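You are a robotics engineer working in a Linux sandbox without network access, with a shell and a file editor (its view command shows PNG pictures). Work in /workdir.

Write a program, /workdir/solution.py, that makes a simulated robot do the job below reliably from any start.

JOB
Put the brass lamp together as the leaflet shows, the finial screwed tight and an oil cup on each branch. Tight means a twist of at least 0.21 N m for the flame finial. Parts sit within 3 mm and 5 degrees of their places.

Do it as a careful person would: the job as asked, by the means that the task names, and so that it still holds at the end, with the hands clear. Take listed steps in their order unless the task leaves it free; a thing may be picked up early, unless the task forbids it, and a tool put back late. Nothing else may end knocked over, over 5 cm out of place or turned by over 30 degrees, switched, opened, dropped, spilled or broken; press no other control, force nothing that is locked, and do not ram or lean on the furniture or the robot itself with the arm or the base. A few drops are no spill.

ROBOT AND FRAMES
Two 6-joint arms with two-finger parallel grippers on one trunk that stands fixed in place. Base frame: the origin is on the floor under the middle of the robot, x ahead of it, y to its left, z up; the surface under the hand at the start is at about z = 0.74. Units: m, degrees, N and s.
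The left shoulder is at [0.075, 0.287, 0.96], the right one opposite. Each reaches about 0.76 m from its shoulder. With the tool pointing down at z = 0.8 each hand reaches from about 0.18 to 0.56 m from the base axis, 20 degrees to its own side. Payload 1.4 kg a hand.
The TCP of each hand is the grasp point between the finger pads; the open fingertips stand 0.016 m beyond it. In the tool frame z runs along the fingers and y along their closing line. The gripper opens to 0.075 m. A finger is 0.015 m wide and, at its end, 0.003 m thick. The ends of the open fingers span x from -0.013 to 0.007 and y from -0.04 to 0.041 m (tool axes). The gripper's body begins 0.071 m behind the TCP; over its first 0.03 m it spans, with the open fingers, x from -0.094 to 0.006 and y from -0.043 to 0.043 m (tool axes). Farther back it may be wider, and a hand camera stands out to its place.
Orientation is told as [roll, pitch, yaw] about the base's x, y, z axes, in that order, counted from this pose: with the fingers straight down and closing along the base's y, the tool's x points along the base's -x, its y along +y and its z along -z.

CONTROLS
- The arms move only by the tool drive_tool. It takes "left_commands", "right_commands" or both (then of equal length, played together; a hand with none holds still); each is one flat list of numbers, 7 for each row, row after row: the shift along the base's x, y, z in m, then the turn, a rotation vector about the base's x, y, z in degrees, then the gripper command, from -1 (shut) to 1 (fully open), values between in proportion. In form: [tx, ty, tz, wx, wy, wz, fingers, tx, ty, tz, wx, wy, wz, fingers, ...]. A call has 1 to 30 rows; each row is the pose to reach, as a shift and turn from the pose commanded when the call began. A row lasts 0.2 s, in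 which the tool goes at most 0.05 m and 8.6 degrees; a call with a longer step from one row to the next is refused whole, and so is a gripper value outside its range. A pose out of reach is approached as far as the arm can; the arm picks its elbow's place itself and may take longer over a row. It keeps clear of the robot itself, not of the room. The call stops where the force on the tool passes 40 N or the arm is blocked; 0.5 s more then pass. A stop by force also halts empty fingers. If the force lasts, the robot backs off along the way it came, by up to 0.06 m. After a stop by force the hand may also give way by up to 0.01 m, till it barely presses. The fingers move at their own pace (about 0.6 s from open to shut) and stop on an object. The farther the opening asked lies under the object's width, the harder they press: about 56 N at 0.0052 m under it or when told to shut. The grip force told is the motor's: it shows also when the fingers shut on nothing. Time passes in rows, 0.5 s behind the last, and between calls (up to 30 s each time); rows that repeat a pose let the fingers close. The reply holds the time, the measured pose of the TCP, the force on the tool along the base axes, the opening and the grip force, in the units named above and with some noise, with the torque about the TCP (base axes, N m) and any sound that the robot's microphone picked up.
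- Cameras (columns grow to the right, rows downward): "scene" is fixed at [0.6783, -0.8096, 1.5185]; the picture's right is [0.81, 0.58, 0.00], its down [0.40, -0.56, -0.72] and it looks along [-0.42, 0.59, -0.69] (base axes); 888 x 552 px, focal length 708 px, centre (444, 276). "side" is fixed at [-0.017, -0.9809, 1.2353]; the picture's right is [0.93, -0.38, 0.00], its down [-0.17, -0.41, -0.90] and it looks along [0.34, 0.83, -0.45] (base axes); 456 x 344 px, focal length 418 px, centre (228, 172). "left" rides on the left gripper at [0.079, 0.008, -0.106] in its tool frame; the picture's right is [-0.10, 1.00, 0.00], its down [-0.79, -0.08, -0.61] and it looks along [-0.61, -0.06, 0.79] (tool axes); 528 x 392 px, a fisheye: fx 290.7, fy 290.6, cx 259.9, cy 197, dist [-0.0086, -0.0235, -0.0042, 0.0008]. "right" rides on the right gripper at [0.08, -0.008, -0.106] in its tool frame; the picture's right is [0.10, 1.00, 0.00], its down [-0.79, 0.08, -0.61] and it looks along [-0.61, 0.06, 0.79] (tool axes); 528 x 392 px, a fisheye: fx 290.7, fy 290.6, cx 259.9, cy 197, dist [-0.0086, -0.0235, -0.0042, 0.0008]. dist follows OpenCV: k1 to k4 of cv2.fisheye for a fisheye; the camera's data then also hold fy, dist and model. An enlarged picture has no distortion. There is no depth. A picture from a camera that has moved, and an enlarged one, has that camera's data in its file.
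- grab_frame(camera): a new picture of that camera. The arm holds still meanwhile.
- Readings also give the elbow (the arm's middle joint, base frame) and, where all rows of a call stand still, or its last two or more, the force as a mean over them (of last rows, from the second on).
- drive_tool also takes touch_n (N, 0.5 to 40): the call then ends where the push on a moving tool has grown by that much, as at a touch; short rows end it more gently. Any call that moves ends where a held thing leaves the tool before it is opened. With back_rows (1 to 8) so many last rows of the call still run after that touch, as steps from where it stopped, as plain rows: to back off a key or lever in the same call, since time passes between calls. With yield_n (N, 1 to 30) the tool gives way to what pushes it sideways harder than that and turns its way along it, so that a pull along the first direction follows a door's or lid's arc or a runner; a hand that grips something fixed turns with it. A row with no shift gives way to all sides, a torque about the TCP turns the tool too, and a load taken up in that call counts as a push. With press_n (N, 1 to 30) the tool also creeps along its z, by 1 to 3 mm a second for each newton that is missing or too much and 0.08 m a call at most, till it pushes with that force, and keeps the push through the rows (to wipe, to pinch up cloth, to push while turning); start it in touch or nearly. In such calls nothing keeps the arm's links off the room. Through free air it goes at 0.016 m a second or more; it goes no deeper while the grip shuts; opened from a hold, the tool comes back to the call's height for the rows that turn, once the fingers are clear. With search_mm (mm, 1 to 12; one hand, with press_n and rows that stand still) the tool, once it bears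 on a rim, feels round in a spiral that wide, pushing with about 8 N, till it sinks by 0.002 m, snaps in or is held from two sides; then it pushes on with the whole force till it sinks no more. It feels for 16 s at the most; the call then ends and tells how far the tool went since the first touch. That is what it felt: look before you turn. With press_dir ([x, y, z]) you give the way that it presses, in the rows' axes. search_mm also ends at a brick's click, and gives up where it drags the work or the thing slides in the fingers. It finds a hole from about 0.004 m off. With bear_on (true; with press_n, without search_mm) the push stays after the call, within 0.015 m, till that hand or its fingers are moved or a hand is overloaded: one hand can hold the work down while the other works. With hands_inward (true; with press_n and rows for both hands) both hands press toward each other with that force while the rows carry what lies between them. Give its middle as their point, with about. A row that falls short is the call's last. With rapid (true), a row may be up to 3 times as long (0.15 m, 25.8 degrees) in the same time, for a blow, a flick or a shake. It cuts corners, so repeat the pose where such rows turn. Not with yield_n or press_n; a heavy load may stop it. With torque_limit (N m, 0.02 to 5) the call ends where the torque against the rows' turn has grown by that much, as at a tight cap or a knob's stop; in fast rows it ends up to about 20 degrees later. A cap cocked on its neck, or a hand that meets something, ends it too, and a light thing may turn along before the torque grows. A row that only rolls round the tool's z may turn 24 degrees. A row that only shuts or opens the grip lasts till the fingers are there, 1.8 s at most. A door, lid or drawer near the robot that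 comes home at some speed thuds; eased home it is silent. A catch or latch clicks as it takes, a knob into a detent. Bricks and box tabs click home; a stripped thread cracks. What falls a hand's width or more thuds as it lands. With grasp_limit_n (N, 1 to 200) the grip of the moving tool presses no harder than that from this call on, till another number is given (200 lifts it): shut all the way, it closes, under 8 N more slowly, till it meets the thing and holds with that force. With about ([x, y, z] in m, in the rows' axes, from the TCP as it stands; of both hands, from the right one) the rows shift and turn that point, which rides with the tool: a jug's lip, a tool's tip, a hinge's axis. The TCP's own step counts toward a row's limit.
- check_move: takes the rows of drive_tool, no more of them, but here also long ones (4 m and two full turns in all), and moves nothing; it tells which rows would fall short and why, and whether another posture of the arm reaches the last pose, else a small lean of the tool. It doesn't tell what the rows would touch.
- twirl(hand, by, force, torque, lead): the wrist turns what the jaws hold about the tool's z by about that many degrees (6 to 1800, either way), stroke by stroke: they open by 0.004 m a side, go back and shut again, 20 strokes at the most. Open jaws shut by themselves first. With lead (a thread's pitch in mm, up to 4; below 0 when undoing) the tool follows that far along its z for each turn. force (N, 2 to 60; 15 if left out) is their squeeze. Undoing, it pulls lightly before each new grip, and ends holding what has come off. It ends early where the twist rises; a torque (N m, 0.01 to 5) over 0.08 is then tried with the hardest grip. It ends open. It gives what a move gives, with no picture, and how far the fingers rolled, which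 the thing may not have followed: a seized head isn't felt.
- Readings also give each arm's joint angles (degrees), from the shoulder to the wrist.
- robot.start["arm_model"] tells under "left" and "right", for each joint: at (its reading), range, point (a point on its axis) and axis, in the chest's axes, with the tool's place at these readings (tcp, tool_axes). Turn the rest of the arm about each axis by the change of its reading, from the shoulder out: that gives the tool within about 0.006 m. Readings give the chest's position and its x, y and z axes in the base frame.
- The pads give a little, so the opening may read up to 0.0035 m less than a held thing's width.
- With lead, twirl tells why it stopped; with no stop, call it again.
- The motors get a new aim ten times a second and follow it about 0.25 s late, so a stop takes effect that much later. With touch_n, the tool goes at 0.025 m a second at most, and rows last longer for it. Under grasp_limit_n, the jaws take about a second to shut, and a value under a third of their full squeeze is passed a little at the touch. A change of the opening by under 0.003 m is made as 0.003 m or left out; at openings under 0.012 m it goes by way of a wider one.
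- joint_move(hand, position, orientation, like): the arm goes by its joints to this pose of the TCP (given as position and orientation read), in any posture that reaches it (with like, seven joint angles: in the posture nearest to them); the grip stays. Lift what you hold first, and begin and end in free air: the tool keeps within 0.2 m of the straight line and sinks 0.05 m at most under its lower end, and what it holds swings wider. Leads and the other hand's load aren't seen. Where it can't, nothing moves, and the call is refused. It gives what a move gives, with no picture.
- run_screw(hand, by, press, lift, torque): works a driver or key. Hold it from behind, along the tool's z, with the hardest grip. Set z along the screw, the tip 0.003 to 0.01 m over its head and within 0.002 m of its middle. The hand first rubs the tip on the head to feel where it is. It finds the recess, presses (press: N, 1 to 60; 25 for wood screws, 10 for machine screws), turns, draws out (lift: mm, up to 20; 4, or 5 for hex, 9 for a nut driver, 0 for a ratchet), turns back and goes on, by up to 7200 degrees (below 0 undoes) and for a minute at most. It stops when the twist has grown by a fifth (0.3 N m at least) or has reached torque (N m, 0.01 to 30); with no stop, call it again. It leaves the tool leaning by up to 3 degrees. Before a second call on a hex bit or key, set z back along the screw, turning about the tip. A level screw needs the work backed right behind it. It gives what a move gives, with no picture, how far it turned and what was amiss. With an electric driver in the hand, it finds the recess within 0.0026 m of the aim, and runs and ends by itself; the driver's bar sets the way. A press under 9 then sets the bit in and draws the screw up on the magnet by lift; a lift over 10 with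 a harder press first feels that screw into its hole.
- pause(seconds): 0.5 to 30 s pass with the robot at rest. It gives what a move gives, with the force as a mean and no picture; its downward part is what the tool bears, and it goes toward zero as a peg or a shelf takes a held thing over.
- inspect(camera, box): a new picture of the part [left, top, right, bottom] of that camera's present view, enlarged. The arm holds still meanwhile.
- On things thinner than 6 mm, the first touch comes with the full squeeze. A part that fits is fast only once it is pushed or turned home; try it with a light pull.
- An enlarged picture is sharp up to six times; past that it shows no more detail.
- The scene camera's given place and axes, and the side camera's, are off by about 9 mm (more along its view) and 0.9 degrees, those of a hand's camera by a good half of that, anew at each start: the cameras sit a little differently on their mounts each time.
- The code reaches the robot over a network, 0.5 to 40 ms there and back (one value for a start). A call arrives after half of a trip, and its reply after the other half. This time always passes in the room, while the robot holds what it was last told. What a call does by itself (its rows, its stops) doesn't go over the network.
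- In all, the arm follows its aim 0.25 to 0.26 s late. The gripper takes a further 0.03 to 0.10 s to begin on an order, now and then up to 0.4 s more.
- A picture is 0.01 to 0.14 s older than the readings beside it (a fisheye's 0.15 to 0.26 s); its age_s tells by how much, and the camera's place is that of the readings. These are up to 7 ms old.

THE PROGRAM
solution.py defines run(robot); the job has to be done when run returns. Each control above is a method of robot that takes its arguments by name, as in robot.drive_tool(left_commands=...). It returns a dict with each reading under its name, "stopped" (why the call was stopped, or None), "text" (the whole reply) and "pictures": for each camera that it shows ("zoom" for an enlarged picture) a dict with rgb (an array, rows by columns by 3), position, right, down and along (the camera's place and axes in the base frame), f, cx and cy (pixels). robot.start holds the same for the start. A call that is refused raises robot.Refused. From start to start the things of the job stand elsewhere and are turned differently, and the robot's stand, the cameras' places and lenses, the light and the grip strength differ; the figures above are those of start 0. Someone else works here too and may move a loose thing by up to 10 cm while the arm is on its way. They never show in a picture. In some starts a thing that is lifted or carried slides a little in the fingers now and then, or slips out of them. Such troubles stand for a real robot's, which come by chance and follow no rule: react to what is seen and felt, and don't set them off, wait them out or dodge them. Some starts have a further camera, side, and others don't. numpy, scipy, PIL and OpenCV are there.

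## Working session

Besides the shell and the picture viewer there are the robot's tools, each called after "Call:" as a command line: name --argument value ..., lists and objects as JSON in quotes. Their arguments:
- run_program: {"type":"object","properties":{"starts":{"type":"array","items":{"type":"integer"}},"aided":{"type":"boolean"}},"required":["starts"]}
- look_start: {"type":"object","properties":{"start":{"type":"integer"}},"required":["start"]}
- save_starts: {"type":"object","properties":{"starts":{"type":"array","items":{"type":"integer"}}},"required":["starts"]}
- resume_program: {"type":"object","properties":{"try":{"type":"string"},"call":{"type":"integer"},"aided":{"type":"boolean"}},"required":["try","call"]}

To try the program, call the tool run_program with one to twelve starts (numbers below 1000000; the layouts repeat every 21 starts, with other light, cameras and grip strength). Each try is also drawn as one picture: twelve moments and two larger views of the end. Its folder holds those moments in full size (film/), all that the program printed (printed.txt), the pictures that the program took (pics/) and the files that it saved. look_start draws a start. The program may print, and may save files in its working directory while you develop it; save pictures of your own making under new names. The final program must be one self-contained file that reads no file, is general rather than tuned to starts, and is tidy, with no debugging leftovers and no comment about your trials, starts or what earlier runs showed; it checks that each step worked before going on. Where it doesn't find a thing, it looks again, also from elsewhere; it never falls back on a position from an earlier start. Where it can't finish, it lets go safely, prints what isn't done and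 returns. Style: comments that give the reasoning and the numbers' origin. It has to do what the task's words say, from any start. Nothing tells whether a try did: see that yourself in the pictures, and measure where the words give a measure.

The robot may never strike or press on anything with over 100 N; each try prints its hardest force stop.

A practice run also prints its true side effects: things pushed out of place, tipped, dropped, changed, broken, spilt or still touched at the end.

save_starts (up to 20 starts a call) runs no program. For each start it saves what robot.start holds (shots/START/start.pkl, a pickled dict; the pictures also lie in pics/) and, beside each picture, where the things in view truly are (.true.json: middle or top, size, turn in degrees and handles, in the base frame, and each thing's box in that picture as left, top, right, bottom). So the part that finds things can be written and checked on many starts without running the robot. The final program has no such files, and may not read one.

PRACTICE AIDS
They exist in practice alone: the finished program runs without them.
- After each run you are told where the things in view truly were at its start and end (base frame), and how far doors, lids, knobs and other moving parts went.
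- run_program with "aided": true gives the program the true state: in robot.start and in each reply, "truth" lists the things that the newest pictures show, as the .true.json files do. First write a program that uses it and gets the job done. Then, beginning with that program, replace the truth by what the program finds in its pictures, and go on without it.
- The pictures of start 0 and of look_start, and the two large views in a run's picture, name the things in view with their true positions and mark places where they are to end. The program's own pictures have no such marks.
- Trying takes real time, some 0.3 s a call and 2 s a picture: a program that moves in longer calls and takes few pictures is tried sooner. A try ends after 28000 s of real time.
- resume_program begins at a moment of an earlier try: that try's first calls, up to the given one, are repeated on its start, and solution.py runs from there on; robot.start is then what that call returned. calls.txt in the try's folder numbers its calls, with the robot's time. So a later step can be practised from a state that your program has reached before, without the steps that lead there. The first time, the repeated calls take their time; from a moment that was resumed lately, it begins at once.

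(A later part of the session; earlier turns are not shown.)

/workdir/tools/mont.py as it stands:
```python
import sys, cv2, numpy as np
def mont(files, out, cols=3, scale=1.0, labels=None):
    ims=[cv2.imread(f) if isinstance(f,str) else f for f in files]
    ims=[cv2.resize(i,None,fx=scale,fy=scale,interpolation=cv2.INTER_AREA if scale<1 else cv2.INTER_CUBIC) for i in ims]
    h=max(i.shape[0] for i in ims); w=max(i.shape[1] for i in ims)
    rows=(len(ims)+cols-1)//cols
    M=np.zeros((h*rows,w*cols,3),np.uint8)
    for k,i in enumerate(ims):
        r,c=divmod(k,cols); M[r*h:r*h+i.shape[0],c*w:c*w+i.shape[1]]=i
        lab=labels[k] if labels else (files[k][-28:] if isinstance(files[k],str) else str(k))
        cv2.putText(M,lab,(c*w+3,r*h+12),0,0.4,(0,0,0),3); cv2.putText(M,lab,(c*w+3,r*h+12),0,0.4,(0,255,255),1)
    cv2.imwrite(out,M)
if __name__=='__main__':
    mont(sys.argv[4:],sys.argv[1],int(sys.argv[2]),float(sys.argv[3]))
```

View /workdir/v/a.png

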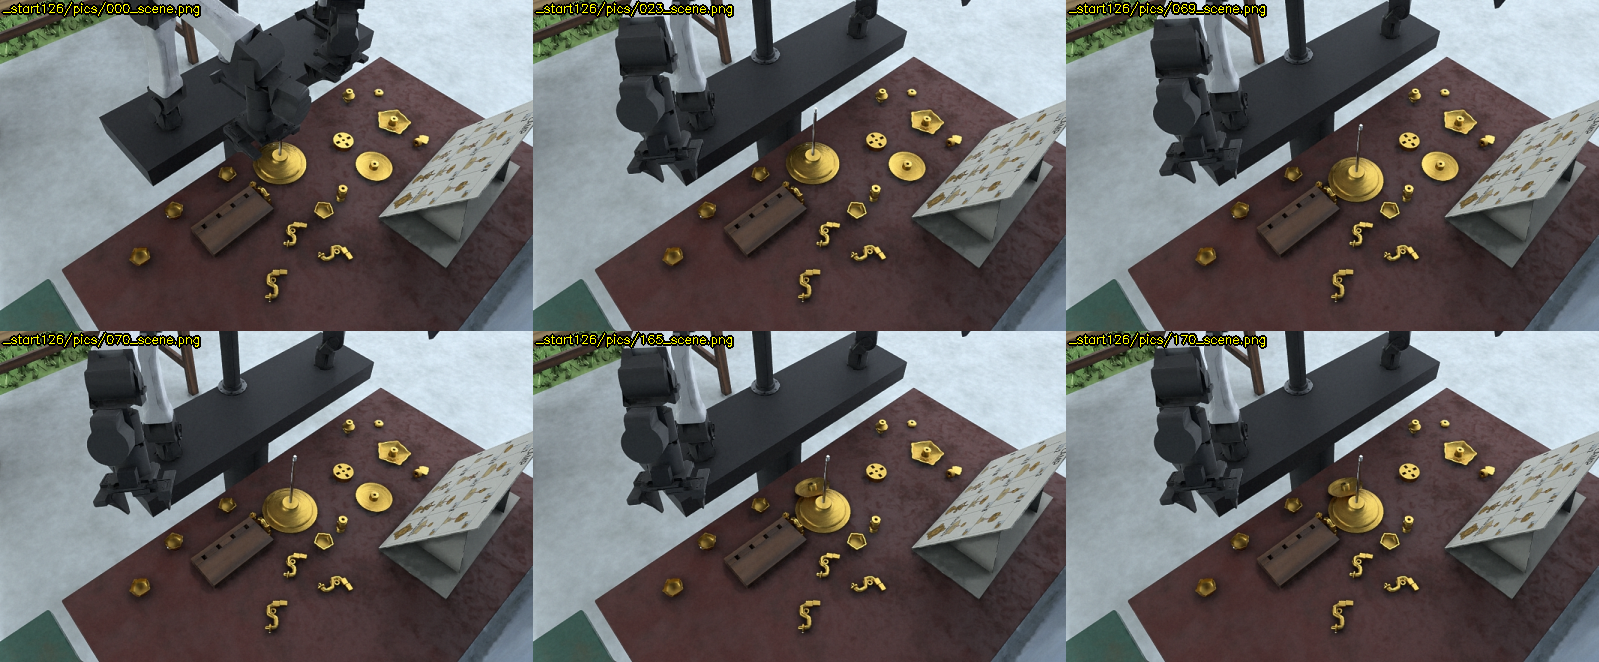

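```bash
cd /workdir; cat src/bench.py; cat src/edges.py
```

```text
from space import *


# --- The parts, the cameras, and looking at the one with the other -------------------------------------------

ORDER = ['dish', 'stout', 'ring', 'slim', *['branch'] * 4, 'bowl', 'bead', 'finial', *['cup'] * 4]     # the leaflet's
ROD = 0.219         # height of the rod's tip
# Height at which each part sits on the rod: the foot's neck, then the parts' own heights added up.
LEVELS = {'dish': 0.0405, 'stout': 0.0605, 'ring': 0.1005, 'slim': 0.1185, 'bowl': 0.1685, 'bead': 0.1945,
          'finial': 0.2085}
STACK = ['foot', *LEVELS]
PEGS = {'branch': 0.016, 'cup': 0.009}      # length of a branch's tenon, and of its pin
# How each kind can rest on the table: the upward direction in its own axes and the height of its origin (mm).
UPRIGHT = ((0, 0, 1), 0)
RESTS = {kind: [UPRIGHT] for kind in ('foot', 'dish', 'stout', 'ring', 'slim', 'bowl', 'bead', 'cup')}
RESTS['branch'] = [((0.06, 1, 0), 6.6), ((0.06, -1, 0), 6.6), ((-0.36, 0, 0.93), 17), ((0.06, 0, 1), 17)]
RESTS['finial'] = [((0.22, 0.954, -0.2), 14.8), ((-0.22, 0.954, -0.2), 14.8)]
PUT_WAYS = {'branch': 3, 'finial': 1}    # how many of these are steady enough to put a part down in
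LYING, TEETER = ('branch', 'finial'), doubt(0.0007, 2)      # these rest less surely than on a flat foot
ROUND = ('foot', 'dish', 'stout', 'slim', 'bead')     # these look alike however they are turned
SYMMETRY = {'ring': 90, 'bowl': 72, 'cup': 72}        # and these after so many degrees
# How a part may come to lie after a fall, worked out from its shape.
FALLEN = {'dish': [((0, 0, -1), 20)], 'bowl': [((0, 0, -1), 26)], 'ring': [((0, 0, -1), 18), ((1, 0, 0), 29)],
          'stout': [((1, 0, 0), 19.4), ((0.9, 0, 0.45), 9.5), ((0.9, 0, -0.45), 27.4)], 'slim': [((1, 0, 0), 13.2)],
          'bead': [((1, 0, 0), 14.9)], 'finial': [UPRIGHT, ((0, 0.98, -0.2), 13)],
          'cup': [((0, 0, -1), 28)] + [((x, y, 0.41), 11) for x, y, _ in circle(1, 0, 20)[:4]]}
TWO_ENDED = ('stout', 'slim', 'bead')       # these are alike either way up
ON_EDGE = {'cup': 25, 'ring': 29}       # radius of the parts that can be righted in two quarter turns
FIXTURES = ('leaflet', 'block')


def laid(kind, rest, R, place):
    """Poses of a part at rest in one of its ways, turned by R, with its middle over a place on the table."""
    up, height = unit(rest[0]), rest[1] / 1000
    R = R @ rot(unit(np.cross(up, UP) + [1e-9, 0, 0]) * np.radians(angle(up, UP)))
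    return pose(R, (place - R @ SHAPE[kind].centre) * [1, 1, 0] + [0, 0, TABLE + height])


def resting(shift, degrees):
    """Doubt of a thing that lies on a level face: free to slide and to turn, but not to rise or lean."""
    return doubt([shift, shift, 0.0002], [0.15, 0.15, degrees])


class Thing:
    """A part of the lamp: loose on the table, held by an arm, or fitted to another part."""

    def __init__(self, bench, kind, T, cov):
        self.kind, self.shape = kind, SHAPE[kind]
        self.fitted, self.seen, self.lost = False, False, True
        self.failures, self.fitting, self.refuted, self.origin = [], None, None, T
        self.frame = Frame(bench.belief, T, cov)
        self.shapes = [self.shape, SHAPE['rod']] if kind == 'foot' else [self.shape]

    @property
    def T(self):
        return self.frame.T

    @property
    def centre(self):
        return apply(self.T, self.shape.centre)

    @property
    def upset(self):
        return self.kind in ON_EDGE and self.T[2, 2] < -0.5

    def skin(self):
        return apply(self.T, np.vstack([shape.skin() for shape in self.shapes]))

    def failed(self, arm, grips):
        """A cost for the grips that are like one that has failed with this arm."""
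        cost = np.zeros(len(grips))
        for who, G in self.failures:
            apart = norm(grips[:, :3, :3].reshape(-1, 9) - G[:3, :3].ravel()) + norm(grips[:, :3, 3] - G[:3, 3]) / 0.03
            cost += (who is arm) * 1.2 * np.exp(-apart / 0.6)
        return cost

    def load(self):
        """A thinned-out skin, in the axes of the hand that holds the thing."""
        points = self.shape.skin()
        return apply(self.frame.local, points[::len(points) // 80 + 1])


class Bench:
    """The robot, and all that it knows of the table."""

    def __init__(self, robot):
        self.robot, self.belief = robot, Belief()
        self.things, self.clutter = [], np.zeros((0, 3))
        self.arms = [Arm(self, side) for side in SIDES]
        # The side camera is left out: it is not always there, and too far off to tell small parts apart.
        self.lenses = {name: View(robot.start['pictures'][name]) for name in ('scene', *SIDES)}
        T = self.lenses['scene'].read       # the task: off by about 9 mm, more along the view, and 0.9 degrees
        self.cameras = {'scene': Frame(self.belief, T, doubt([0.008, 0.008, 0.016], 0.8, T[:3, :3]))}
        self.cameras.update({arm.side: arm.camera for arm in self.arms})
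        self.aimed = self.tight = self.checked = False      # the steps of the job that add no part

    def other(self, arm):
        return self.arms[arm is self.arms[0]]

    def nearest(self, thing):
        return min(self.arms, key=lambda arm: norm(SHOULDER[arm.side] - thing.centre))

    def fitted(self, kind):
        return [thing for thing in self.things if thing.kind == kind and thing.fitted]

    def loose(self, kind):
        return [thing for thing in self.things if thing.kind == kind and not thing.fitted]

    def lost(self):
        return [thing for thing in self.things if thing.lost and thing.kind not in FIXTURES]

    def call(self, control, **arguments):
        try:
            return getattr(self.robot, control)(**arguments)
        except self.robot.Refused as refusal:
            raise Trouble(f'{control} was refused: {refusal}') from refusal

    def snap(self, name, at=None, radius=0.0):
        """A camera's whole picture, or an enlarged one of a ball round a point; None if that is out of sight."""
        view = None
        if at is None:
            view = View(self.call('grab_frame', camera=name)['pictures'][name])
        else:
            lens, P = self.lenses[name], apply(inv(self.cameras[name].T), at)
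            middle, half = lens.project(P), max(radius / norm(P) * lens.f, lens.h / 12)
            if angle(P, UP) < 56 and (middle > 8).all() and (middle < [lens.w - 8, lens.h - 8]).all():
                low, high = np.maximum(middle - half, 0), np.minimum(middle + half, [lens.w, lens.h])
                box = [int(v) for v in (*low, *high)]
                view = View(self.call('inspect', camera=name, box=box)['pictures']['zoom'])
        if view:
            view.camera, view.name = self.cameras[name], name
        return view

    def screen(self, camera, but=None, fingers=True, arms=None, margin=0.0005):
        """A test of which points the arms, and the parts but one, hide from a camera."""
        solids = [(shape, inv(t.T), margin) for t in self.things if t is not but and not t.lost for shape in t.shapes]
        balls = [np.zeros((0, 4))]
        for arm in self.arms if arms is None else arms:
            centres, radii = arm.balls()
            own = camera is arm.camera
            if fingers:
                solids += [(SHAPE[name], inv(arm.T @ pose(p=[0, sign * arm.width / 2, 0])), margin + 0.001 * (not own))
                           for name, sign in (('finger', 1), ('thumb', -1))]
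            solids.append((SHAPE['palm'], inv(arm.T), 0.0))
            if not own:
                balls.append(np.column_stack([centres, radii])[len(TIPS) + 16:])
        balls = np.vstack(balls)

        def hidden(eye, X):
            out = shaded(eye, X, balls[:, :3], balls[:, 3])
            for shape, back, grown in solids:
                if not out.all():
                    out[~out] = shape.hides(apply(back, eye), apply(back, X[~out]), grown)
            return out
        hidden.solids = [([k for k in SHAPE if SHAPE[k] is s][0], b, m) for s, b, m in solids]  # DEV
        return hidden

    def trace(self, view, thing, shape=None):
        """The thing's edges in a picture, as believed now."""
        cov = self.belief.spread(thing.frame, view.camera, thing.T[:3, 3])
        return Trace(view, view.camera.T, shape or thing.shape, thing.T, cov, self.screen(view.camera, thing))

    def accept(self, trace, frame):
        self.belief.learn(frame, trace.view.camera, trace.T, trace.A, trace.b)

    def waver(self, thing, shift, degrees):
        """Add doubt to the hands and to a thing: it may move in the fingers, or turn and shift with what carries it."""
        for arm in self.arms:
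            arm.loosen(doubt(shift / 2, shift * 110))
        if thing.frame.parent in self.arms:
            return thing.frame.parent.slipped(doubt(shift * 0.7, degrees))
        for part in self.things:
            if part is thing or part.kind == 'ring' and thing.kind in PEGS and thing.frame.parent:
                part.frame.loosen(resting(0, degrees * (part.kind not in ROUND)))
        root = thing.frame
        while root.parent:
            root = root.parent
        root.loosen(resting(shift / 2, 0))

    def measure(self, view, thing, shape=None, need=0.6):
        """Fit the thing in a picture and learn from it. True if it is there, False if not, None if hidden."""
        trace = self.trace(view, thing, shape) if view else None
        if not trace or not trace.draw() or trace.share < 0.2:
            return None
        holder = thing.frame.parent if thing.frame.parent in self.arms else None
        before, best, nearest, draw = self.belief.cov, None, trace, np.random.default_rng(0)
        # The filter may be too sure: the lamp can shift, and a part can slide or swing in the fingers. The
        # wider the doubt that a match needs, the better it has to be.
        levels = [(0, 0, 0), (0.002, 2, 0.08), (0.006, 8, 0.16)] + [(0.006, 20, 0.17)] * 2 * bool(holder)
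        for level, (shift, degrees, toll) in enumerate(levels):
            self.belief.cov, starts = before.copy(), []
            self.waver(thing, shift, degrees)
            if holder and shift:
                swings = draw.normal(0, np.radians(degrees) * np.array([0.6, 1.2, 0.6]), (level + 1, 3)) @ holder.T[:3, :3].T
                starts = [about(apply(holder.T, holder.pad), R) @ nearest.T for R in rot(np.vstack([swings, -swings]))]
            trace = self.trace(view, thing, shape).search(starts)
            nearest = max(nearest, trace, key=lambda fit: fit.quality)
            show(trace, (thing.kind if shape is not SHAPE['tip'] else 'tip') + '+' * bool(shift), need + toll)  # DEV
            if trace.worth - toll > (best[0] if best else need):
                best = trace.worth - toll, trace, self.belief.cov
            if best and best[0] > 0.74:
                break
        self.belief.cov = best[2] if best else before
        if best:
            self.accept(best[1], thing.frame)
        return bool(best)

    def calibrate(self, arm):
        """Find the camera's true seat on the hand from the outlines of the fingers, at two openings.

        Dark fingers show badly against a dark table, so the hand is rolled to other backgrounds if need be."""
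        shots = []
        for roll in (0, 70, -70):
            with suppress(Trouble):
                if roll:
                    travel(self, arm, arm.home @ pose(turn(UP, roll)))
                for opening in (0.03, 0.06):
                    arm.grip(opening)
                    views = self.snap(arm.side), self.snap(arm.side, apply(arm.T, [0, 0, -0.005]), 0.055)
                    shots = [(view, jaws(arm.width)) for view in views] + shots
            # The camera is off most along its view, by up to 0.02 m, which the outlines' size has to tell.
            starts = shifted(arm.T, np.outer(np.linspace(-0.024, 0.024, 11), unit((arm.T - arm.camera.T)[:3, 3])))
            quality, T, cov = max((self.fit_jaws(arm, shots, start) for start in starts), key=lambda fit: fit[0])
            for _ in range(4):
                quality, T, cov = self.fit_jaws(arm, shots, T)
            log('CALIBRATED', arm.side, roll, quality, difference(T, arm.T) * 1000)  # DEV
            if quality > 0.85:
                break
        J = lever(arm.camera.T[:3, 3] - T[:3, 3])
        arm.camera.put(arm.T @ inv(T) @ arm.camera.T, J @ cov @ J.T * (1 if quality > 0.8 else 25), arm)

    def fit_jaws(self, arm, shots, T):
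        """Fit the fingers in one picture after another, from a guess of the tool's pose.

        Gives the mean quality of the four best fits, and the tool's pose and doubt if the camera is as stated."""
        cov, qualities = self.belief.spread(arm, arm.camera, arm.T[:3, 3]), [0.0] * 4
        for view, shape in shots:
            trace = Trace(view, arm.camera.T, shape, T, cov, self.screen(arm.camera, fingers=False)).search()
            qualities.append(trace.worth)
            if trace.worth > 0.7:
                T, cov = trace.T, np.linalg.inv(np.linalg.inv(cov) + trace.A)
        return np.sort(qualities)[-4:].mean(), T, cov
from belief import *
from dev import *


# --- Fitting a shape to the edges in a picture ---------------------------------------------------------------

def brassiness(rgb):
    """Brass takes the blue out of whatever it mirrors, even the dark table; nothing else near it does."""
    return np.log((rgb[..., 1] + 5) / (rgb[..., 2] + 5))


def edge_score(inner, outer, step, kind):
    """How well a change of colour suits an edge of that kind, 0 to 1. step: the change right at the place."""
    light = (inner.sum(-1) + outer.sum(-1)) / 6 + 25
    sharp = np.sqrt((step * step).sum(-1)) / light
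    sharp = sharp / (sharp + 0.12)
    b = brassiness(inner)
    within = np.clip(0.5 + 2.5 * b, 0.35, 1)    # never nothing: at a grazing angle brass looks white
    brass = within * (0.55 + 0.45 * np.clip((b - brassiness(outer)) / 0.35, -0.6, 1))
    hole = np.clip((outer[..., 1] - inner[..., 1]) / light * 2.5, 0, 1)
    return sharp * np.choose(kind, [brass, hole, 0.6 * within, 0.8])


class Trace:
    """The edges of one shape in one picture, pulled from a first guess onto what the picture shows.

    camera and guess are poses in the base frame, cov is the doubt of the guess against the camera, and
    hidden(eye, points) tells which points other things hide."""
    POINTS = 110        # along a whole outline
    READINGS = 25       # errors of neighbouring points go together: an outline is worth about so many
    BLUR = 0.0006       # radians by which a camera's blur may swell a bright thing
    SLACK = 0.0002      # m: how far the real edges lie off the drawn shapes

    def __init__(self, view, camera, shape, guess, cov, hidden):
        self.view, self.camera, self.shape, self.hidden = view, camera, shape, hidden
        self.guess, self.cov, self.T = guess, cov, guess
        self.quality = self.surprise = self.share = 0.0

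    def draw(self):
        """Lay out points along the visible edges; false if there are too few."""
        view, seen = self.view, inv(self.camera) @ self.T
        centre = apply(seen, self.shape.centre)
        if centre[2] < 0.02:
            return False
        X, px, normal, kind = self.shape.contour(view, seen, self.POINTS)
        keep = (px > 2).all(1) & (px < [view.w - 3, view.h - 3]).all(1)
        if keep.any():
            keep[keep] = ~self.hidden(self.camera[:3, 3], apply(self.T, X[keep]))
        self.X, self.px, self.normal, self.kind = X[keep], px[keep], normal[keep], kind[keep]
        self.share = keep.mean()
        self.scale = view.f / np.linalg.norm(centre)
        self.sigma = np.hypot(0.35, self.SLACK * self.scale)
        return keep.sum() > 11

    def probe(self, reach):
        """Score the picture along each point's normal, reach pixels either way, and keep the peaks."""
        k = int(np.clip(np.ceil(np.log2(reach / 12)), 0, 3))
        n = int(np.ceil(reach / 2 ** k)) + 3
        s = np.arange(-n, n + 1.0)
        at = (self.px[:, None] / 2 ** k + self.normal[:, None] * s[:, None]).astype(np.float32)
        line = cv2.remap(self.view.level(k), at[..., 0], at[..., 1], cv2.INTER_LINEAR,
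                         borderMode=cv2.BORDER_REPLICATE)
        step = line[:, 3:-1] - line[:, 1:-3]
        score = edge_score(line[:, :-4], line[:, 4:], step, self.kind[:, None])
        g = np.sqrt((step * step).sum(-1))
        before, here, after = g[:, :-2], g[:, 1:-1], g[:, 2:]
        peak = (here >= before) & (here > after)
        self.score = score[:, 1:-1] * peak
        self.place = (s[3:-3] + 0.5 * (before - after) / np.where(peak, before - 2 * here + after, 1e9)) * 2 ** k
        self.grain = 2 ** k

    def offsets(self):
        """How far the points are now from where they were drawn, and how that changes with the pose."""
        world = apply(self.T, self.X)
        P = (world - self.camera[:3, 3]) @ self.camera[:3, :3]
        px = self.view.project(P[:, None] + 1e-5 * np.eye(4, 3))
        slope = np.einsum('ij,njk->nki', self.camera[:3, :3], (px[:, :3] - px[:, 3:]) / 1e-5)
        return px[:, 3] - self.px, np.concatenate([slope, np.cross((world - self.T[:3, 3])[:, None], slope)], 2)

    def match(self, width):
        """Pair each point with the best peak about width pixels near; gives slopes, gaps and weights."""
        moved, slope = self.offsets()
        width = max(width, 1.2 * self.grain, 2 * self.sigma)
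        gap = self.place - (moved * self.normal).sum(1)[:, None]
        pull = self.score / (1 + (gap / width) ** 2) ** 2
        best = np.arange(len(gap)), pull.argmax(1)
        self.gap, self.found = gap[best], self.score[best]
        weight = pull[best] * self.READINGS / self.POINTS / max(self.sigma, 0.3 * width) ** 2
        return np.einsum('nk,nki->ni', self.normal, slope), self.gap, weight

    def solve(self, J, gap, weight, swell=0.0):
        """One step of least squares between the gaps and the first guess.

        The whole outline may be swollen by some pixels, so a thin thing's width says little of its distance."""
        self.A, b = J.T @ (J * weight[:, None]), J.T @ (weight * gap)
        if swell:
            alike = weight * (self.kind != CREASE)
            share = J.T @ alike / (alike.sum() + swell ** -2)
            self.A, b = self.A - np.outer(share, J.T @ alike), b - share * (alike @ gap)
        before = difference(self.T, self.guess)
        pull = np.linalg.solve(np.eye(6) + self.A @ self.cov, b + self.A @ before)
        after = self.cov @ pull
        self.T, self.b, self.surprise = nudged(self.guess, after), pull, float(pull @ after)

    def shift(self, by):
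        """Move the shape so that its outline shifts by so many pixels."""
        for _ in range(2):
            moved, slope = self.offsets()
            weight = 1 / len(moved) / (1 + 0.0005 * self.scale) ** 2
            self.solve(slope.reshape(-1, 6), (by - moved).ravel(), np.full(moved.size, weight))

    def refine(self, reaches):
        """Draw, match and solve, looking ever less far (m) for the edges. Gives the share borne out."""
        self.quality = 0.0
        for reach in reaches:
            if not self.draw():
                return 0.0
            reach = max(reach * self.scale, 3.0)
            self.probe(reach)
            for share in (0.6, 0.35, 0.2):
                self.solve(*self.match(share * reach), np.hypot(0.6 * self.sigma, self.BLUR * self.view.f))
        self.match(0)
        self.quality = float(np.mean(np.clip(self.found / 0.3, 0, 1) * (np.abs(self.gap) < 1 + 1.6 * self.sigma)))
        return self.quality

    def slide(self, reach):
        """The best few shifts of the whole outline within reach pixels."""
        detail = min(self.shape.detail * self.scale, reach / 5)
        k = int(np.clip(np.floor(np.log2(max(detail, 1))), 0, 3))
        n = int(np.ceil(reach / 2 ** k))
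        at = np.rint(self.px / 2 ** k).astype(int)
        low, pad = at.min(0), n + 3
        high = at.max(0) + 2 * pad + 1
        image = cv2.copyMakeBorder(self.view.level(k), pad, pad + 1, pad, pad + 1, cv2.BORDER_REPLICATE)
        image = image[low[1]:high[1], low[0]:high[0]]
        at = at - low + pad
        steps = np.array([[1, 0], [1, 1], [0, 1], [-1, 1], [-1, 0], [-1, -1], [0, -1], [1, -1]])
        way = np.rint(np.arctan2(self.normal[:, 1], self.normal[:, 0]) * 4 / np.pi).astype(int) % 8
        total = np.zeros((2 * n + 1, 2 * n + 1), np.float32)
        for w, kind in set(zip(way, self.kind)):
            mine = at[(way == w) & (self.kind == kind)]
            (x0, y0), (x1, y1), (dx, dy) = mine.min(0) - n - 1, mine.max(0) + n + 2, steps[w]
            inner, outer = image[y0 - dy:y1 - dy, x0 - dx:x1 - dx], image[y0 + dy:y1 + dy, x0 + dx:x1 + dx]
            along = image[y0 + dx:y1 + dx, x0 - dy:x1 - dy] - image[y0 - dx:y1 - dx, x0 + dy:x1 + dy]
            step = outer - inner
            a, b = (step * step).sum(-1), (along * along).sum(-1)
            score = (edge_score(inner, outer, step, kind) * a / (a + 2 * b + 4)).astype(np.float32)
            score = (score + cv2.dilate(score, np.ones((3, 3)))) / 2
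            for x, y in mine - [x0, y0]:
                total += score[y - n:y + n + 1, x - n:x + n + 1]
        grid = np.arange(-n, n + 1) * 2.0 ** k
        total = total * (1 - 0.2 * (grid ** 2 + grid[:, None] ** 2) / reach ** 2)
        y, x = np.nonzero(total >= cv2.dilate(total, np.ones((5, 5))))
        order = np.argsort(-total[y, x])[:3]
        return [np.array([grid[x[i]], grid[y[i]]]) for i in order if total[y[i], x[i]] > 0.6 * total.max()]

    @property
    def worth(self):
        """Quality, less a toll for lying far outside the doubt of the guess."""
        return self.quality - 0.01 * max(self.surprise - 8, 0)

    def search(self, starts=()):
        """The best fit within the doubt of the guess, begun from the guess and from any further poses."""
        best = copy.copy(self)
        for T in (self.guess, *starts):
            self.T = T
            if not self.draw():
                continue
            slope = self.offsets()[1].mean(0)
            reach = 3.5 * np.sqrt(np.linalg.eigvalsh(slope @ self.cov @ slope.T)[-1] + 1e-9)
            near = reach < max(0.002 * self.scale, 3)
            for by in [None] if near else self.slide(min(reach + 2, 250)):
                trial = copy.copy(self)
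                if by is not None:
                    trial.shift(by)
                trial.refine((0.002, 0.001) if near and not starts else (0.003, 0.002, 0.001))
                best = trial if trial.worth > best.worth else best
                if best.worth > 0.85:
                    return best
        return best.polished()

    def polished(self):
        """Shake a middling fit: it may have caught on the inner edge of a rim, a millimetre or two off."""
        best, draw = self, np.random.default_rng(0)
        for _ in range(8):
            if 0.4 < best.worth < 0.85:
                trial, ray = copy.copy(best), best.T[:3, 3] - self.camera[:3, 3]
                jolt = draw.normal(0, [0.001] * 3 + [0.015, 0.015, 0.04])
                trial.T = nudged(best.T, jolt + np.r_[ray, 0, 0, 0] * draw.normal(0, 0.015))
                trial.refine((0.0015, 0.001))
                best = trial if trial.worth > best.worth else best
        return best
```

```bash
cd /workdir; sed -n 1,200p src/moves.py
```

```text
from plan import *


# --- Looking -------------------------------------------------------------------------------------------------

def park(bench, arm):
    if norm(difference(arm.T, arm.home)[:3]) > 0.03:
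        travel(bench, arm, arm.home)


def glance(bench, camera, thing, need=0.6):
    """Measure a thing in an enlarged picture: true if it is there, false if not, None if it is out of sight."""
    reach = 3 * np.sqrt(np.trace(bench.belief.spread(thing.frame, bench.cameras[camera], thing.centre)[:3, :3]))
    return bench.measure(bench.snap(camera, thing.centre, thing.shape.radius + 0.008 + reach), thing, need=need)


def face(bench, arm, at, subjects, worker=None, poses=()):
    """Put the hand where its camera sees the subjects (things, with the shapes to look for) round a point.

    Beside a working arm it looks across that arm's own view, as things will be at the first of the poses
    which that arm is to take, and keeps clear of all of them."""
    azimuth, dip, distance = (a.ravel() for a in np.meshgrid(np.arange(-180, 180, 12), (5, 20, 35, 50, 65),
                                                             (0.22, 0.27, 0.33, 0.42)))
    # The point is put 14 degrees off the fingers' direction: well above the fingertips in the picture.
    R, sight = tilted(azimuth, 76 - dip), tilted(azimuth, 90 - dip)[..., 2]
    T = pose(R, at - sight * distance[:, None] - R @ arm.camera.local[:3, 3])
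    bound, space = strain(arm, T) + 5 * distance + np.abs(dip - 28) / 60, Space(bench, arm)
    if worker:
        centres, radii = worker.balls(worker.reach(np.array([worker.T, *poses]))[0])
        space.other = np.vstack(centres), np.tile(radii, len(centres))
        now, worker.T = worker.T, poses[0]
        bound += 2 * (unit(sight * [1, 1, 0]) @ unit((at - worker.camera.T[:3, 3]) * [1, 1, 0])) ** 2
    targets = [(shape, thing.T, None, bench.screen(arm.camera, thing, arms=[worker] * bool(worker))) for thing, shape in subjects]
    if worker:
        worker.T = now

    def surcharge(batch):
        cost = np.where(space.clearance(arm.reach(T[batch])[0], arm.width) > 0.022, 0, np.inf)
        for k in np.flatnonzero(cost == 0):
            for target in targets:
                trace = Trace(arm.lens, T[batch[k]] @ arm.camera.local, *target)
                cost[k] += 2.5 * (1 - trace.draw() * trace.share) ** 2
        return cost

    for _ in range(3):
        place = cheapest(bound, surcharge)[1]
        if place is None:
            break
        log('face', arm.side, azimuth[place], dip[place], distance[place])  # DEV
        try:
            return travel(bench, arm, T[place])
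        except Trouble:
            bound += 3 * (norm(T[:, :3, 3] - T[place][:3, 3]) < 0.08)


def whole(*things):
    return [(thing, thing.shape) for thing in things]


def compare(bench, subjects, cameras):
    """Measure things in the same pictures, where the errors of cameras and arms cancel.

    Gives, for each camera and thing, whether it was found (1), missed (-1) or out of sight (0)."""
    middles = np.array([apply(thing.T, shape.centre) for thing, shape in subjects])
    at = middles.mean(0)
    radius = max(norm(middle - at) + shape.radius for middle, (_, shape) in zip(middles, subjects))
    found = []
    for camera in cameras:
        view = bench.snap(camera, at, radius + 0.003)
        found.append([{True: 1, False: -1, None: 0}[bench.measure(view, *subject)] for subject in subjects])
    return np.array(found)


# --- Taking a part and putting it down -----------------------------------------------------------------------

SLIDING = doubt(0.0005, 1)      # how far a part commonly creeps in the fingers on its way


def close_on(arm, thing, G, pad):
    """Shut the fingers on a thing, which they centre between them."""
    arm.grip(0.0, 200)
    off = apply(inv(arm.T), apply(thing.T @ G, pad))[1]
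    thing.frame.put(shifted(thing.T, -off * arm.T[:3, 1]), doubt(0, 0), arm)
    arm.held, arm.pad, arm.span = thing, pad, max(arm.width, 0.001)
    arm.slipped(doubt([0.0015, 0.0008, 0.0015], [2.5, 4, 2.5], arm.T[:3, :3]))


def lift_off(bench, arm):
    """Raise the held part straight up till it is clear of the rod or of any peg. False if it does not come.

    Each step aims 0.012 m over where the hand is, so it pulls with about 6 N: too little to lift the lamp."""
    thing, foot = arm.held, bench.fitted('foot')[0].T
    place = apply(inv(foot), thing.T[:3, 3])
    clear = arm.T[2, 3] + (ROD - place[2] if thing.kind in LEVELS and norm(place[:2]) < 0.015 else -1)
    goal, stalls = max(clear + 0.009, arm.T[2, 3] + (0.017 if thing.kind in PEGS else 0.007)), 0
    with suppress(Trouble):     # the arm may get no higher
        while stalls < 2 and arm.T[2, 3] < goal:
            before, up = arm.T[2, 3], shifted(arm.T, 0.012 * UP)
            arm.follow([*shifted(up, circle(0.002, 0, 8)[:8 * stalls]), up], 0.006, free=False)
            stalls = stalls + 1 if arm.T[2, 3] < before + 0.005 else 0
            log('   lift', (arm.T[2, 3] - before) * 1000, (goal - arm.T[2, 3]) * 1000, arm.force)  # DEV
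    return stalls < 2 and arm.T[2, 3] > clear


def abandon(arm):
    """Count the hand as empty. What it held has to be found anew."""
    arm.held.frame.put(arm.held.T, doubt(0.01, 10))
    arm.held.lost, arm.held = True, None


def take(bench, arm, thing, k):
    """Take the thing off the table with its grip number k, and measure how it sits in the fingers."""
    grips = Grips.of(thing.kind)
    G, width, pad = grips.T[k], grips.width[k], grips.pad[k]
    thing.failures.append((arm, G))
    on_lamp = thing.centre[2] > TABLE + 0.04
    thing.origin = thing.origin if on_lamp else thing.T
    park(bench, bench.other(arm))
    arm.grip(grips.opening[k])
    travel(bench, arm, standoff(thing.T @ G, 0.05))
    for by, within in ((0.012, 0.003), (0.0, 0.001)):
        thing.frame.loosen(resting(0.0005, 0 if thing.kind in ROUND else 0.5))
        if not glance(bench, arm.side, thing):
            thing.lost, thing.refuted = True, thing.T
            raise Trouble(f'the {thing.kind} is not where it was')
        arm.settle(standoff(thing.T @ G, by), within)
    log('before close', difference(arm.T, thing.T @ G) * 1000)  # DEV
    if norm(difference(arm.T, thing.T @ G)[:3]) > 0.005:
        raise Trouble(f'the fingers do not get round the {thing.kind}')
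    DEV.width = width  # DEV
    close_on(arm, thing, G, pad)
    log('closed', arm.width * 1000, width * 1000)  # DEV
    if not 0.45 * width - 0.002 < arm.width < width + 0.006:
        abandon(arm)
        let_go(bench, arm)
        raise Trouble(f'the fingers missed the {thing.kind}')
    if on_lamp and not lift_off(bench, arm):
        abandon(arm)
        let_go(bench, arm)
        raise Trouble(f'the {thing.kind} is stuck on the lamp')
    thing.fitting, raised = None, shifted(arm.T, 0.012 * UP)
    arm.follow([raised, standoff(raised, 0.04)], 0.01)
    if not glance(bench, arm.side, thing):
        raise Trouble(f'the {thing.kind} is not in the fingers as it should be')
    log('in hand', arm.width * 1000, difference(thing.frame.local, inv(G)) * [1e3, 1e3, 1e3, 57, 57, 57])  # DEV


def let_go(bench, arm, spare=SPARES[0]):
    """Open the fingers as far as there is room, and draw them away."""
    space = Space(bench, arm)
    widths = opened(arm.width, np.linspace(spare, 0.003, 4))
    gap = space.clearance(np.tile(arm.q, (4, 1)), widths, floor=0.005)
    arm.held = None
    arm.relax()
    arm.grip(widths[np.argmax(np.minimum(gap, 0.002))])
    withdraw(bench, arm)


def put_down(bench, arm, poses, extra=0.0):
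    """Set the held thing down in the best of the poses; if it is held too badly for those, where it came from."""
    thing, extra = arm.held, np.append(extra + np.zeros(len(poses)), np.max(extra) + 3)
    poses = np.vstack([poses, thing.origin[None]])
    try:
        spot = poses[best_seat(bench, arm, Spots(poses, extra, drop=0.007))]
    except Trouble:     # the hand would meet the table first, so the part has to fall a little way
        spot = poses[best_seat(bench, arm, Spots(poses, extra, drop=0.04))]
    centres, radii = hand_balls(spot @ inv(thing.frame.local), opened(arm.width))
    raised = shifted(spot, max(TABLE - 0.004 - (centres[:, 2] - radii).min(), 0) * UP)
    log('put down', thing.kind, spot[:3, 3] * 100, heading(spot[:3, 0]), spot[2, :3])  # DEV
    park(bench, bench.other(arm))
    travel(bench, arm, standoff(raised @ inv(thing.frame.local), 0.045))
    arm.slipped(SLIDING)
    glance(bench, arm.side, thing)
    arm.follow([shifted(raised, 0.012 * UP) @ inv(thing.frame.local)])
    # The table is felt: the arm's height is known to a millimetre or two only.
    with suppress(Trouble):
        for height in (0.004, -0.001, -0.006, -0.01):
            arm.follow([shifted(raised, height * UP) @ inv(thing.frame.local)], 0.003, free=False)
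            log('   down', height * 1000, difference(thing.T, raised) * 1000, arm.force)  # DEV
            if thing.T[2, 3] - raised[2, 3] > height + 0.0045:
                break
    doubt = resting(0.003, 0 if thing.kind in ROUND else 4) + TEETER * (thing.kind in LYING)
    thing.frame.put(shifted(spot, (thing.T - spot)[:3, 3] * [1, 1, 0]), doubt)
    thing.fitting = None
    let_go(bench, arm)
    thing.lost = not glance(bench, arm.side, thing)


def relief(thing, spread):
    """A function that gives the height of a part's top at places, or the most within so many cells of them."""
    skin, cell = thing.skin(), 0.0025
    corner = skin[:, :2].min(0) - 5 * cell
    i, j = np.rint((skin[:, :2] - corner) / cell).astype(int).T
    heights = np.zeros((j.max() + 6, i.max() + 6))
    np.maximum.at(heights, (j, i), skin[:, 2])
    heights = cv2.dilate(heights, np.ones((2 * spread + 1,) * 2))
    return lambda places: sample(heights, (places[..., :2] - corner) / cell)


def rake_strokes(bench, thing, out, length):
```

```bash
cd /workdir; sed -n 256,520p src/moves.py
```

```text
                best = min(best, (worth + cost, arm, T, out, min(length, 0.06) + 0.02), key=lambda stroke: stroke[0])
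    return best[1:]


def rake(bench, thing, arm, T, out, length):
    """Draw a part nearer that no grip can reach. With the camera turned to the side the hand can lie lower,
    and the tip of the shut fingers then gets 0.06 m farther than a pinch does."""
    log('RAKE', thing.kind, arm.side, T[:3, 3] * 100, T[2, :3], out, length * 1000)  # DEV
    hold = inv(thing.T) @ T
    thing.failures.append((arm, hold))
    park(bench, bench.other(arm))
    arm.grip(0.0)
    travel(bench, arm, shifted(T, 0.05 * UP - 0.02 * unit((T[:3, 3] - SHOULDER[arm.side]) * [1, 1, 0])))
    thing.lost = True
    if glance(bench, arm.side, thing):
        T = shifted(T, (thing.T @ hold - T)[:3, 3] * [1, 1, 0])
        arm.follow([shifted(T, 0.035 * UP)])
        arm.follow([shifted(T, -0.003 * UP)], 0.005, free=False)
        log('   raking', difference(arm.T, T) * 1000, arm.force)  # DEV
        arm.follow([shifted(T, -0.003 * UP - length * out)], 0.005, free=False)
        log('   raked', difference(arm.T, T) * 1000, arm.force)  # DEV
        arm.follow([shifted(arm.T, 0.04 * UP)], 0.008, free=False)
        thing.frame.put(shifted(thing.T, (0.02 - length) * out), resting(0.015, 30))


# --- Fitting a part ------------------------------------------------------------------------------------------

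class Fitting:
    """A held part on its way down to its seat."""

    def __init__(self, bench, arm, seats):
        j = best_seat(bench, arm, seats)
        self.bench, self.arm, self.thing, self.seats = bench, arm, arm.held, seats
        self.holder, self.place, self.depth = seats.holders[j], seats.places[j], seats.depth
        self.kind, self.aside = self.thing.kind, np.zeros(3)
        self.threads = self.kind in STACK[:-1]      # whether it goes down the rod
        self.below = self.holder if self.kind in PEGS else bench.fitted(STACK[STACK.index(self.kind) - 1])[0]
        self.subjects = [*whole(self.thing), (self.holder, self.holder.shape if self.kind in PEGS else SHAPE['tip'])]
        if self.kind == 'finial':   # little of the rod shows over the bead
            self.subjects.insert(0, *whole(self.below))
        self.cameras = [arm.side, bench.other(arm).side]
        self.thing.fitting = self

    def hand(self, height):
        """The tool's pose with the part so high above its seat."""
        return shifted(self.holder.T @ shifted(self.place, height * UP) @ inv(self.thing.frame.local), self.aside)

    def off(self):
        return difference(self.thing.T, self.holder.T @ self.place)

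    def look(self):
        """Measure the part against its seat. If no camera finds both, the hands may not be where they seem."""
        bench, mine = self.bench, np.array([thing is self.thing for thing, _ in self.subjects])
        for again in (False, True):
            found = compare(bench, self.subjects, self.cameras)
            if min(found[:, mine].min(), found[:, ~mine].max(1).min()) < 1:
                found = np.vstack([found, compare(bench, self.subjects, ['scene'])])
            part, seat = found[:, mine].max(1), found[:, ~mine].max(1)
            if np.minimum(part, seat).max() == 1 or again and found.min() == 0 and part.any() and seat.any():
                break
            if again:
                raise Trouble(f'the {self.kind} and its seat are not both to be seen')
            log('NO PAIR', found.ravel())  # DEV
            for arm in bench.arms:
                arm.mistrust(0.03)
                arm.loosen(9 * PLAY)
        log('off', self.off() * [1e3, 1e3, 1e3, 57, 57, 57], 'sd', np.sqrt(np.diag(self.bench.belief.spread(self.thing.frame, self.holder.frame, self.thing.T[:3, 3]))) * [1e4, 1e4, 1e4, 570, 570, 570])  # DEV

    def approach(self):
        bench, arm, low = self.bench, self.arm, self.hand(self.depth * (self.kind == 'finial'))
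        travel(bench, arm, self.hand(self.depth + 0.02))
        mouth = apply(self.holder.T @ self.place, [0, 0, self.depth * (self.kind != 'branch')])
        face(bench, bench.other(arm), mouth, self.subjects + whole(self.below) * self.threads, arm,
             [self.hand(self.depth + 0.003), swung(low, arm.pad, self.seats.swing(low, arm.pad))])
        self.take_bearings(SLIDING)

    def take_bearings(self, sliding):
        """The rod looks much the same at any height, so the cameras first find the part that is on it."""
        self.arm.slipped(sliding)
        if self.threads:
            compare(self.bench, whole(self.below), self.cameras)
        self.look()

    def line_up(self):
        """Hold the part 3 mm over the mouth, till fresh pictures show it there. Each move of the arm
        scatters by about 0.6 mm, so it is no use asking for much less."""
        self.aside = np.zeros(3)
        for _ in range(4):
            self.arm.settle(self.hand(self.depth + 0.003), 0.001)
            self.arm.slipped(SLIDING / 9)
            self.look()
            if norm(self.off()[:2]) < 0.0012 and self.off()[2] < self.depth + 0.005:
                break

    def sink(self, height, stir=0.0):
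        """Aim the part at a height above its seat, rubbing it round a circle of radius stir on the way."""
        round_trip = shifted(self.hand(height), circle(stir, 0, 10)[[*range(10), 0]]) if stir else []
        self.arm.follow([*round_trip, self.hand(height)], 0.01 if stir else 0.002, free=False)
        log('   sink', height * 1000, stir * 1000, self.off() * [1e3, 1e3, 1e3, 57, 57, 57], self.arm.force)  # DEV

    def work_down(self, height, stirs=(0.002, 0.0035, 0.0035)):
        """Take the part down to that height, feeling for the way where it catches; false if it stays caught.

        It is never aimed more than 7 mm under where it is, so the soft arm presses with 3 or 4 N at most."""
        left = list(stirs)
        while self.off()[2] > height + 0.0015:
            before = self.off()[2]
            aim = max(before - 0.007, height - 0.003)
            self.sink(aim)
            while self.off()[2] > max(before - 0.003, height + 0.0015):
                if not left:
                    return False
                self.sink(aim, left.pop(0))
        return True

    def enter(self):
        """Get the part well on its way: on the rod, past the step where the thread ends, 14 mm down. The
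        finial drops 3.5 mm before it meets the thread, and there it stands by itself."""
        way_in = {'branch': 0.008, 'cup': 0.006, 'finial': 0.003}.get(self.kind, 0.02)
        for _ in range(4):
            self.line_up()
            if self.work_down(max(self.depth - way_in, 0.001)):
                if self.kind != 'finial':
                    return
                self.arm.slipped(SLIDING)
                self.look()
                if self.off()[2] < self.depth - 0.0015 and norm(self.off()[:2]) < 0.002:
                    return
            if not lift_off(self.bench, self.arm):      # what is held fast has found its way in after all
                return
            for arm in self.bench.arms:
                arm.loosen(4 * PLAY)
            self.take_bearings(9 * SLIDING)
        raise Trouble(f'the {self.kind} does not go on')

    def lower(self):
        """Let a part down the rod as far as the hand can go. Before the rod's tip meets the palm, the hand
        swings down round its pinch, in a grip so light that the part stays upright."""
        arm, space = self.arm, Space(self.bench, self.arm)
        swing, done = self.seats.swing(self.hand(0), arm.pad), 0.0

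        def go(height, degrees):
            T = swung(self.hand(height), arm.pad, degrees)
            q, room = arm.reach(T)
            if room < 1 or space.clearance(q, arm.width) < 0.001:
                return False
            arm.follow([T], 0.008, free=False)
            error = difference(arm.T, T)
            log('   lowered', height * 1000, degrees, error * 1000, arm.force)  # DEV
            self.aside += 0.6 * error[:3] * [1, 1, 0]   # where the rod pushes the hand, it gives way
            return error[2] < 0.007 and norm(error[3:]) < 0.05

        for height in np.linspace(self.off()[2], -0.001, int(self.off()[2] / 0.018) + 2)[1:]:
            if swing > 3 and not done and self.seats.swing(self.hand(height - 0.005), arm.pad) > 0 and self.kind != 'ring':
                arm.grip(0.0, 14)
                done = swing
            if not go(height, done):
                break

    def press(self):
        """Push a branch or a cup home."""
        self.work_down(0.001)
        for beyond in (0.006, 0.014):
            self.sink(-beyond, 0.0015)
            if self.off()[2] < 0.0005:
                break

    def suppose(self, height=0.0, yaw=0.0, more=0.0):
        """Take the part to be at rest so high over its seat. The finial stands on top of its thread."""
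        height += (self.depth - 0.0035) * (self.kind == 'finial')
        rest, cov = self.seats.rest(self.holder, shifted(self.place, height * UP) @ pose(turn(UP, yaw)))
        self.thing.frame.put(rest, cov + more, self.holder.frame)

    def confirm(self, thorough=False):
        """Look for the part on its seat, then hanging over it. It ends up fitted, to be taken anew, or lost."""
        thing, wide = self.thing, doubt([0.002, 0.002, 0.005], 8)
        guesses = [(0, 0, 0), (0, 0, wide)]
        if thorough:
            period = SYMMETRY.get(self.kind, 180 * (self.kind == 'finial'))
            guesses += [(0, yaw, wide) for yaw in np.arange(24, period - 10, 24)]
            guesses += [(-0.005 if self.kind == 'finial' else self.depth - 0.014 * self.threads, 0, wide)]
        for guess in guesses:
            self.suppose(*guess)
            thing.lost = False      # so that it hides what is behind it
            thing.lost = not witnessed(self.bench, thing, self.below)
            if not thing.lost:
                thing.fitted = self.seated()
                break
        if not thing.fitted:
            thing.frame.put(thing.T, doubt(0.002, 2))
        elif self.threads:      # it rests on the part below, which tells its place better than pictures do
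            T = self.holder.T @ pose(turn(UP, heading(thing.frame.local[:3, 0])), self.place[:3, 3])
            self.bench.belief.learn(thing.frame, self.holder.frame, T, np.linalg.inv(doubt(0.0003, [0.3, 0.3, 99])), np.zeros(6))

    def seated(self):
        """Whether the part is within the 3 mm and 5 degrees of the task. The finial has its thread still to go.

        Some error of sight is allowed for: sideways a part that is down has no play to speak of, and on the
        rod it either slides home or hangs at the end of the thread, 10 mm or more too high."""
        local = self.thing.frame.local
        room = [0.0045, 0.0045, 0.011 if self.kind == 'finial' else 0.0055 if self.threads else 0.0027]
        log('seated', self.kind, (local[:3, 3] - self.place[:3, 3]) * 1000, angle(local[:3, 2], UP))  # DEV
        return norm((local[:3, 3] - self.place[:3, 3]) / room) < 1 and angle(local[:3, 2], UP) < 5.5

    def release(self):
        """Let go, and see whether the part sits on its seat."""
        self.suppose()
        self.thing.lost = True
        let_go(self.bench, self.arm)
        self.confirm()
        if not self.thing.fitted:
            raise Trouble(f'the {self.kind} is not on its seat')

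    def run(self):
        try:
            self.approach()
            self.enter()
        except Trouble:
            log('ENTERING FAILED', self.arm.holds(), self.off() * 1000)  # DEV
            astray = norm(self.off()[:2]) > 0.015 or self.off()[2] > self.depth + 0.01
            if astray or self.arm.holds() and lift_off(self.bench, self.arm):
                raise
        # From here on, a part that leaves the fingers is guided to its seat.
        with suppress(Trouble):
            if self.arm.holds() and self.kind != 'finial':
                self.press() if self.kind in PEGS else self.lower()
        self.release()


def witnessed(bench, thing, below):
    """Whether the cameras see a part on the lamp where it is thought to be; in doubt, a hand looks closely."""
    found = compare(bench, whole(below, thing), bench.cameras)[:, 1]
    if found.sum() < 2:
        face(bench, bench.nearest(thing), thing.centre, whole(thing))
        found = np.r_[found, compare(bench, whole(below, thing), SIDES)[:, 1]]
    log('witnessed', thing.kind, found)  # DEV
    return found.sum() > 0
```

```bash
cd /workdir; P=runs/037_start126/pics; python3 tools/mont.py v/a.png 4 0.6 $P/{045,056,064,086,092,093,101,102,140,141,146,147}_zoom.png
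```

```text
(no output)
```

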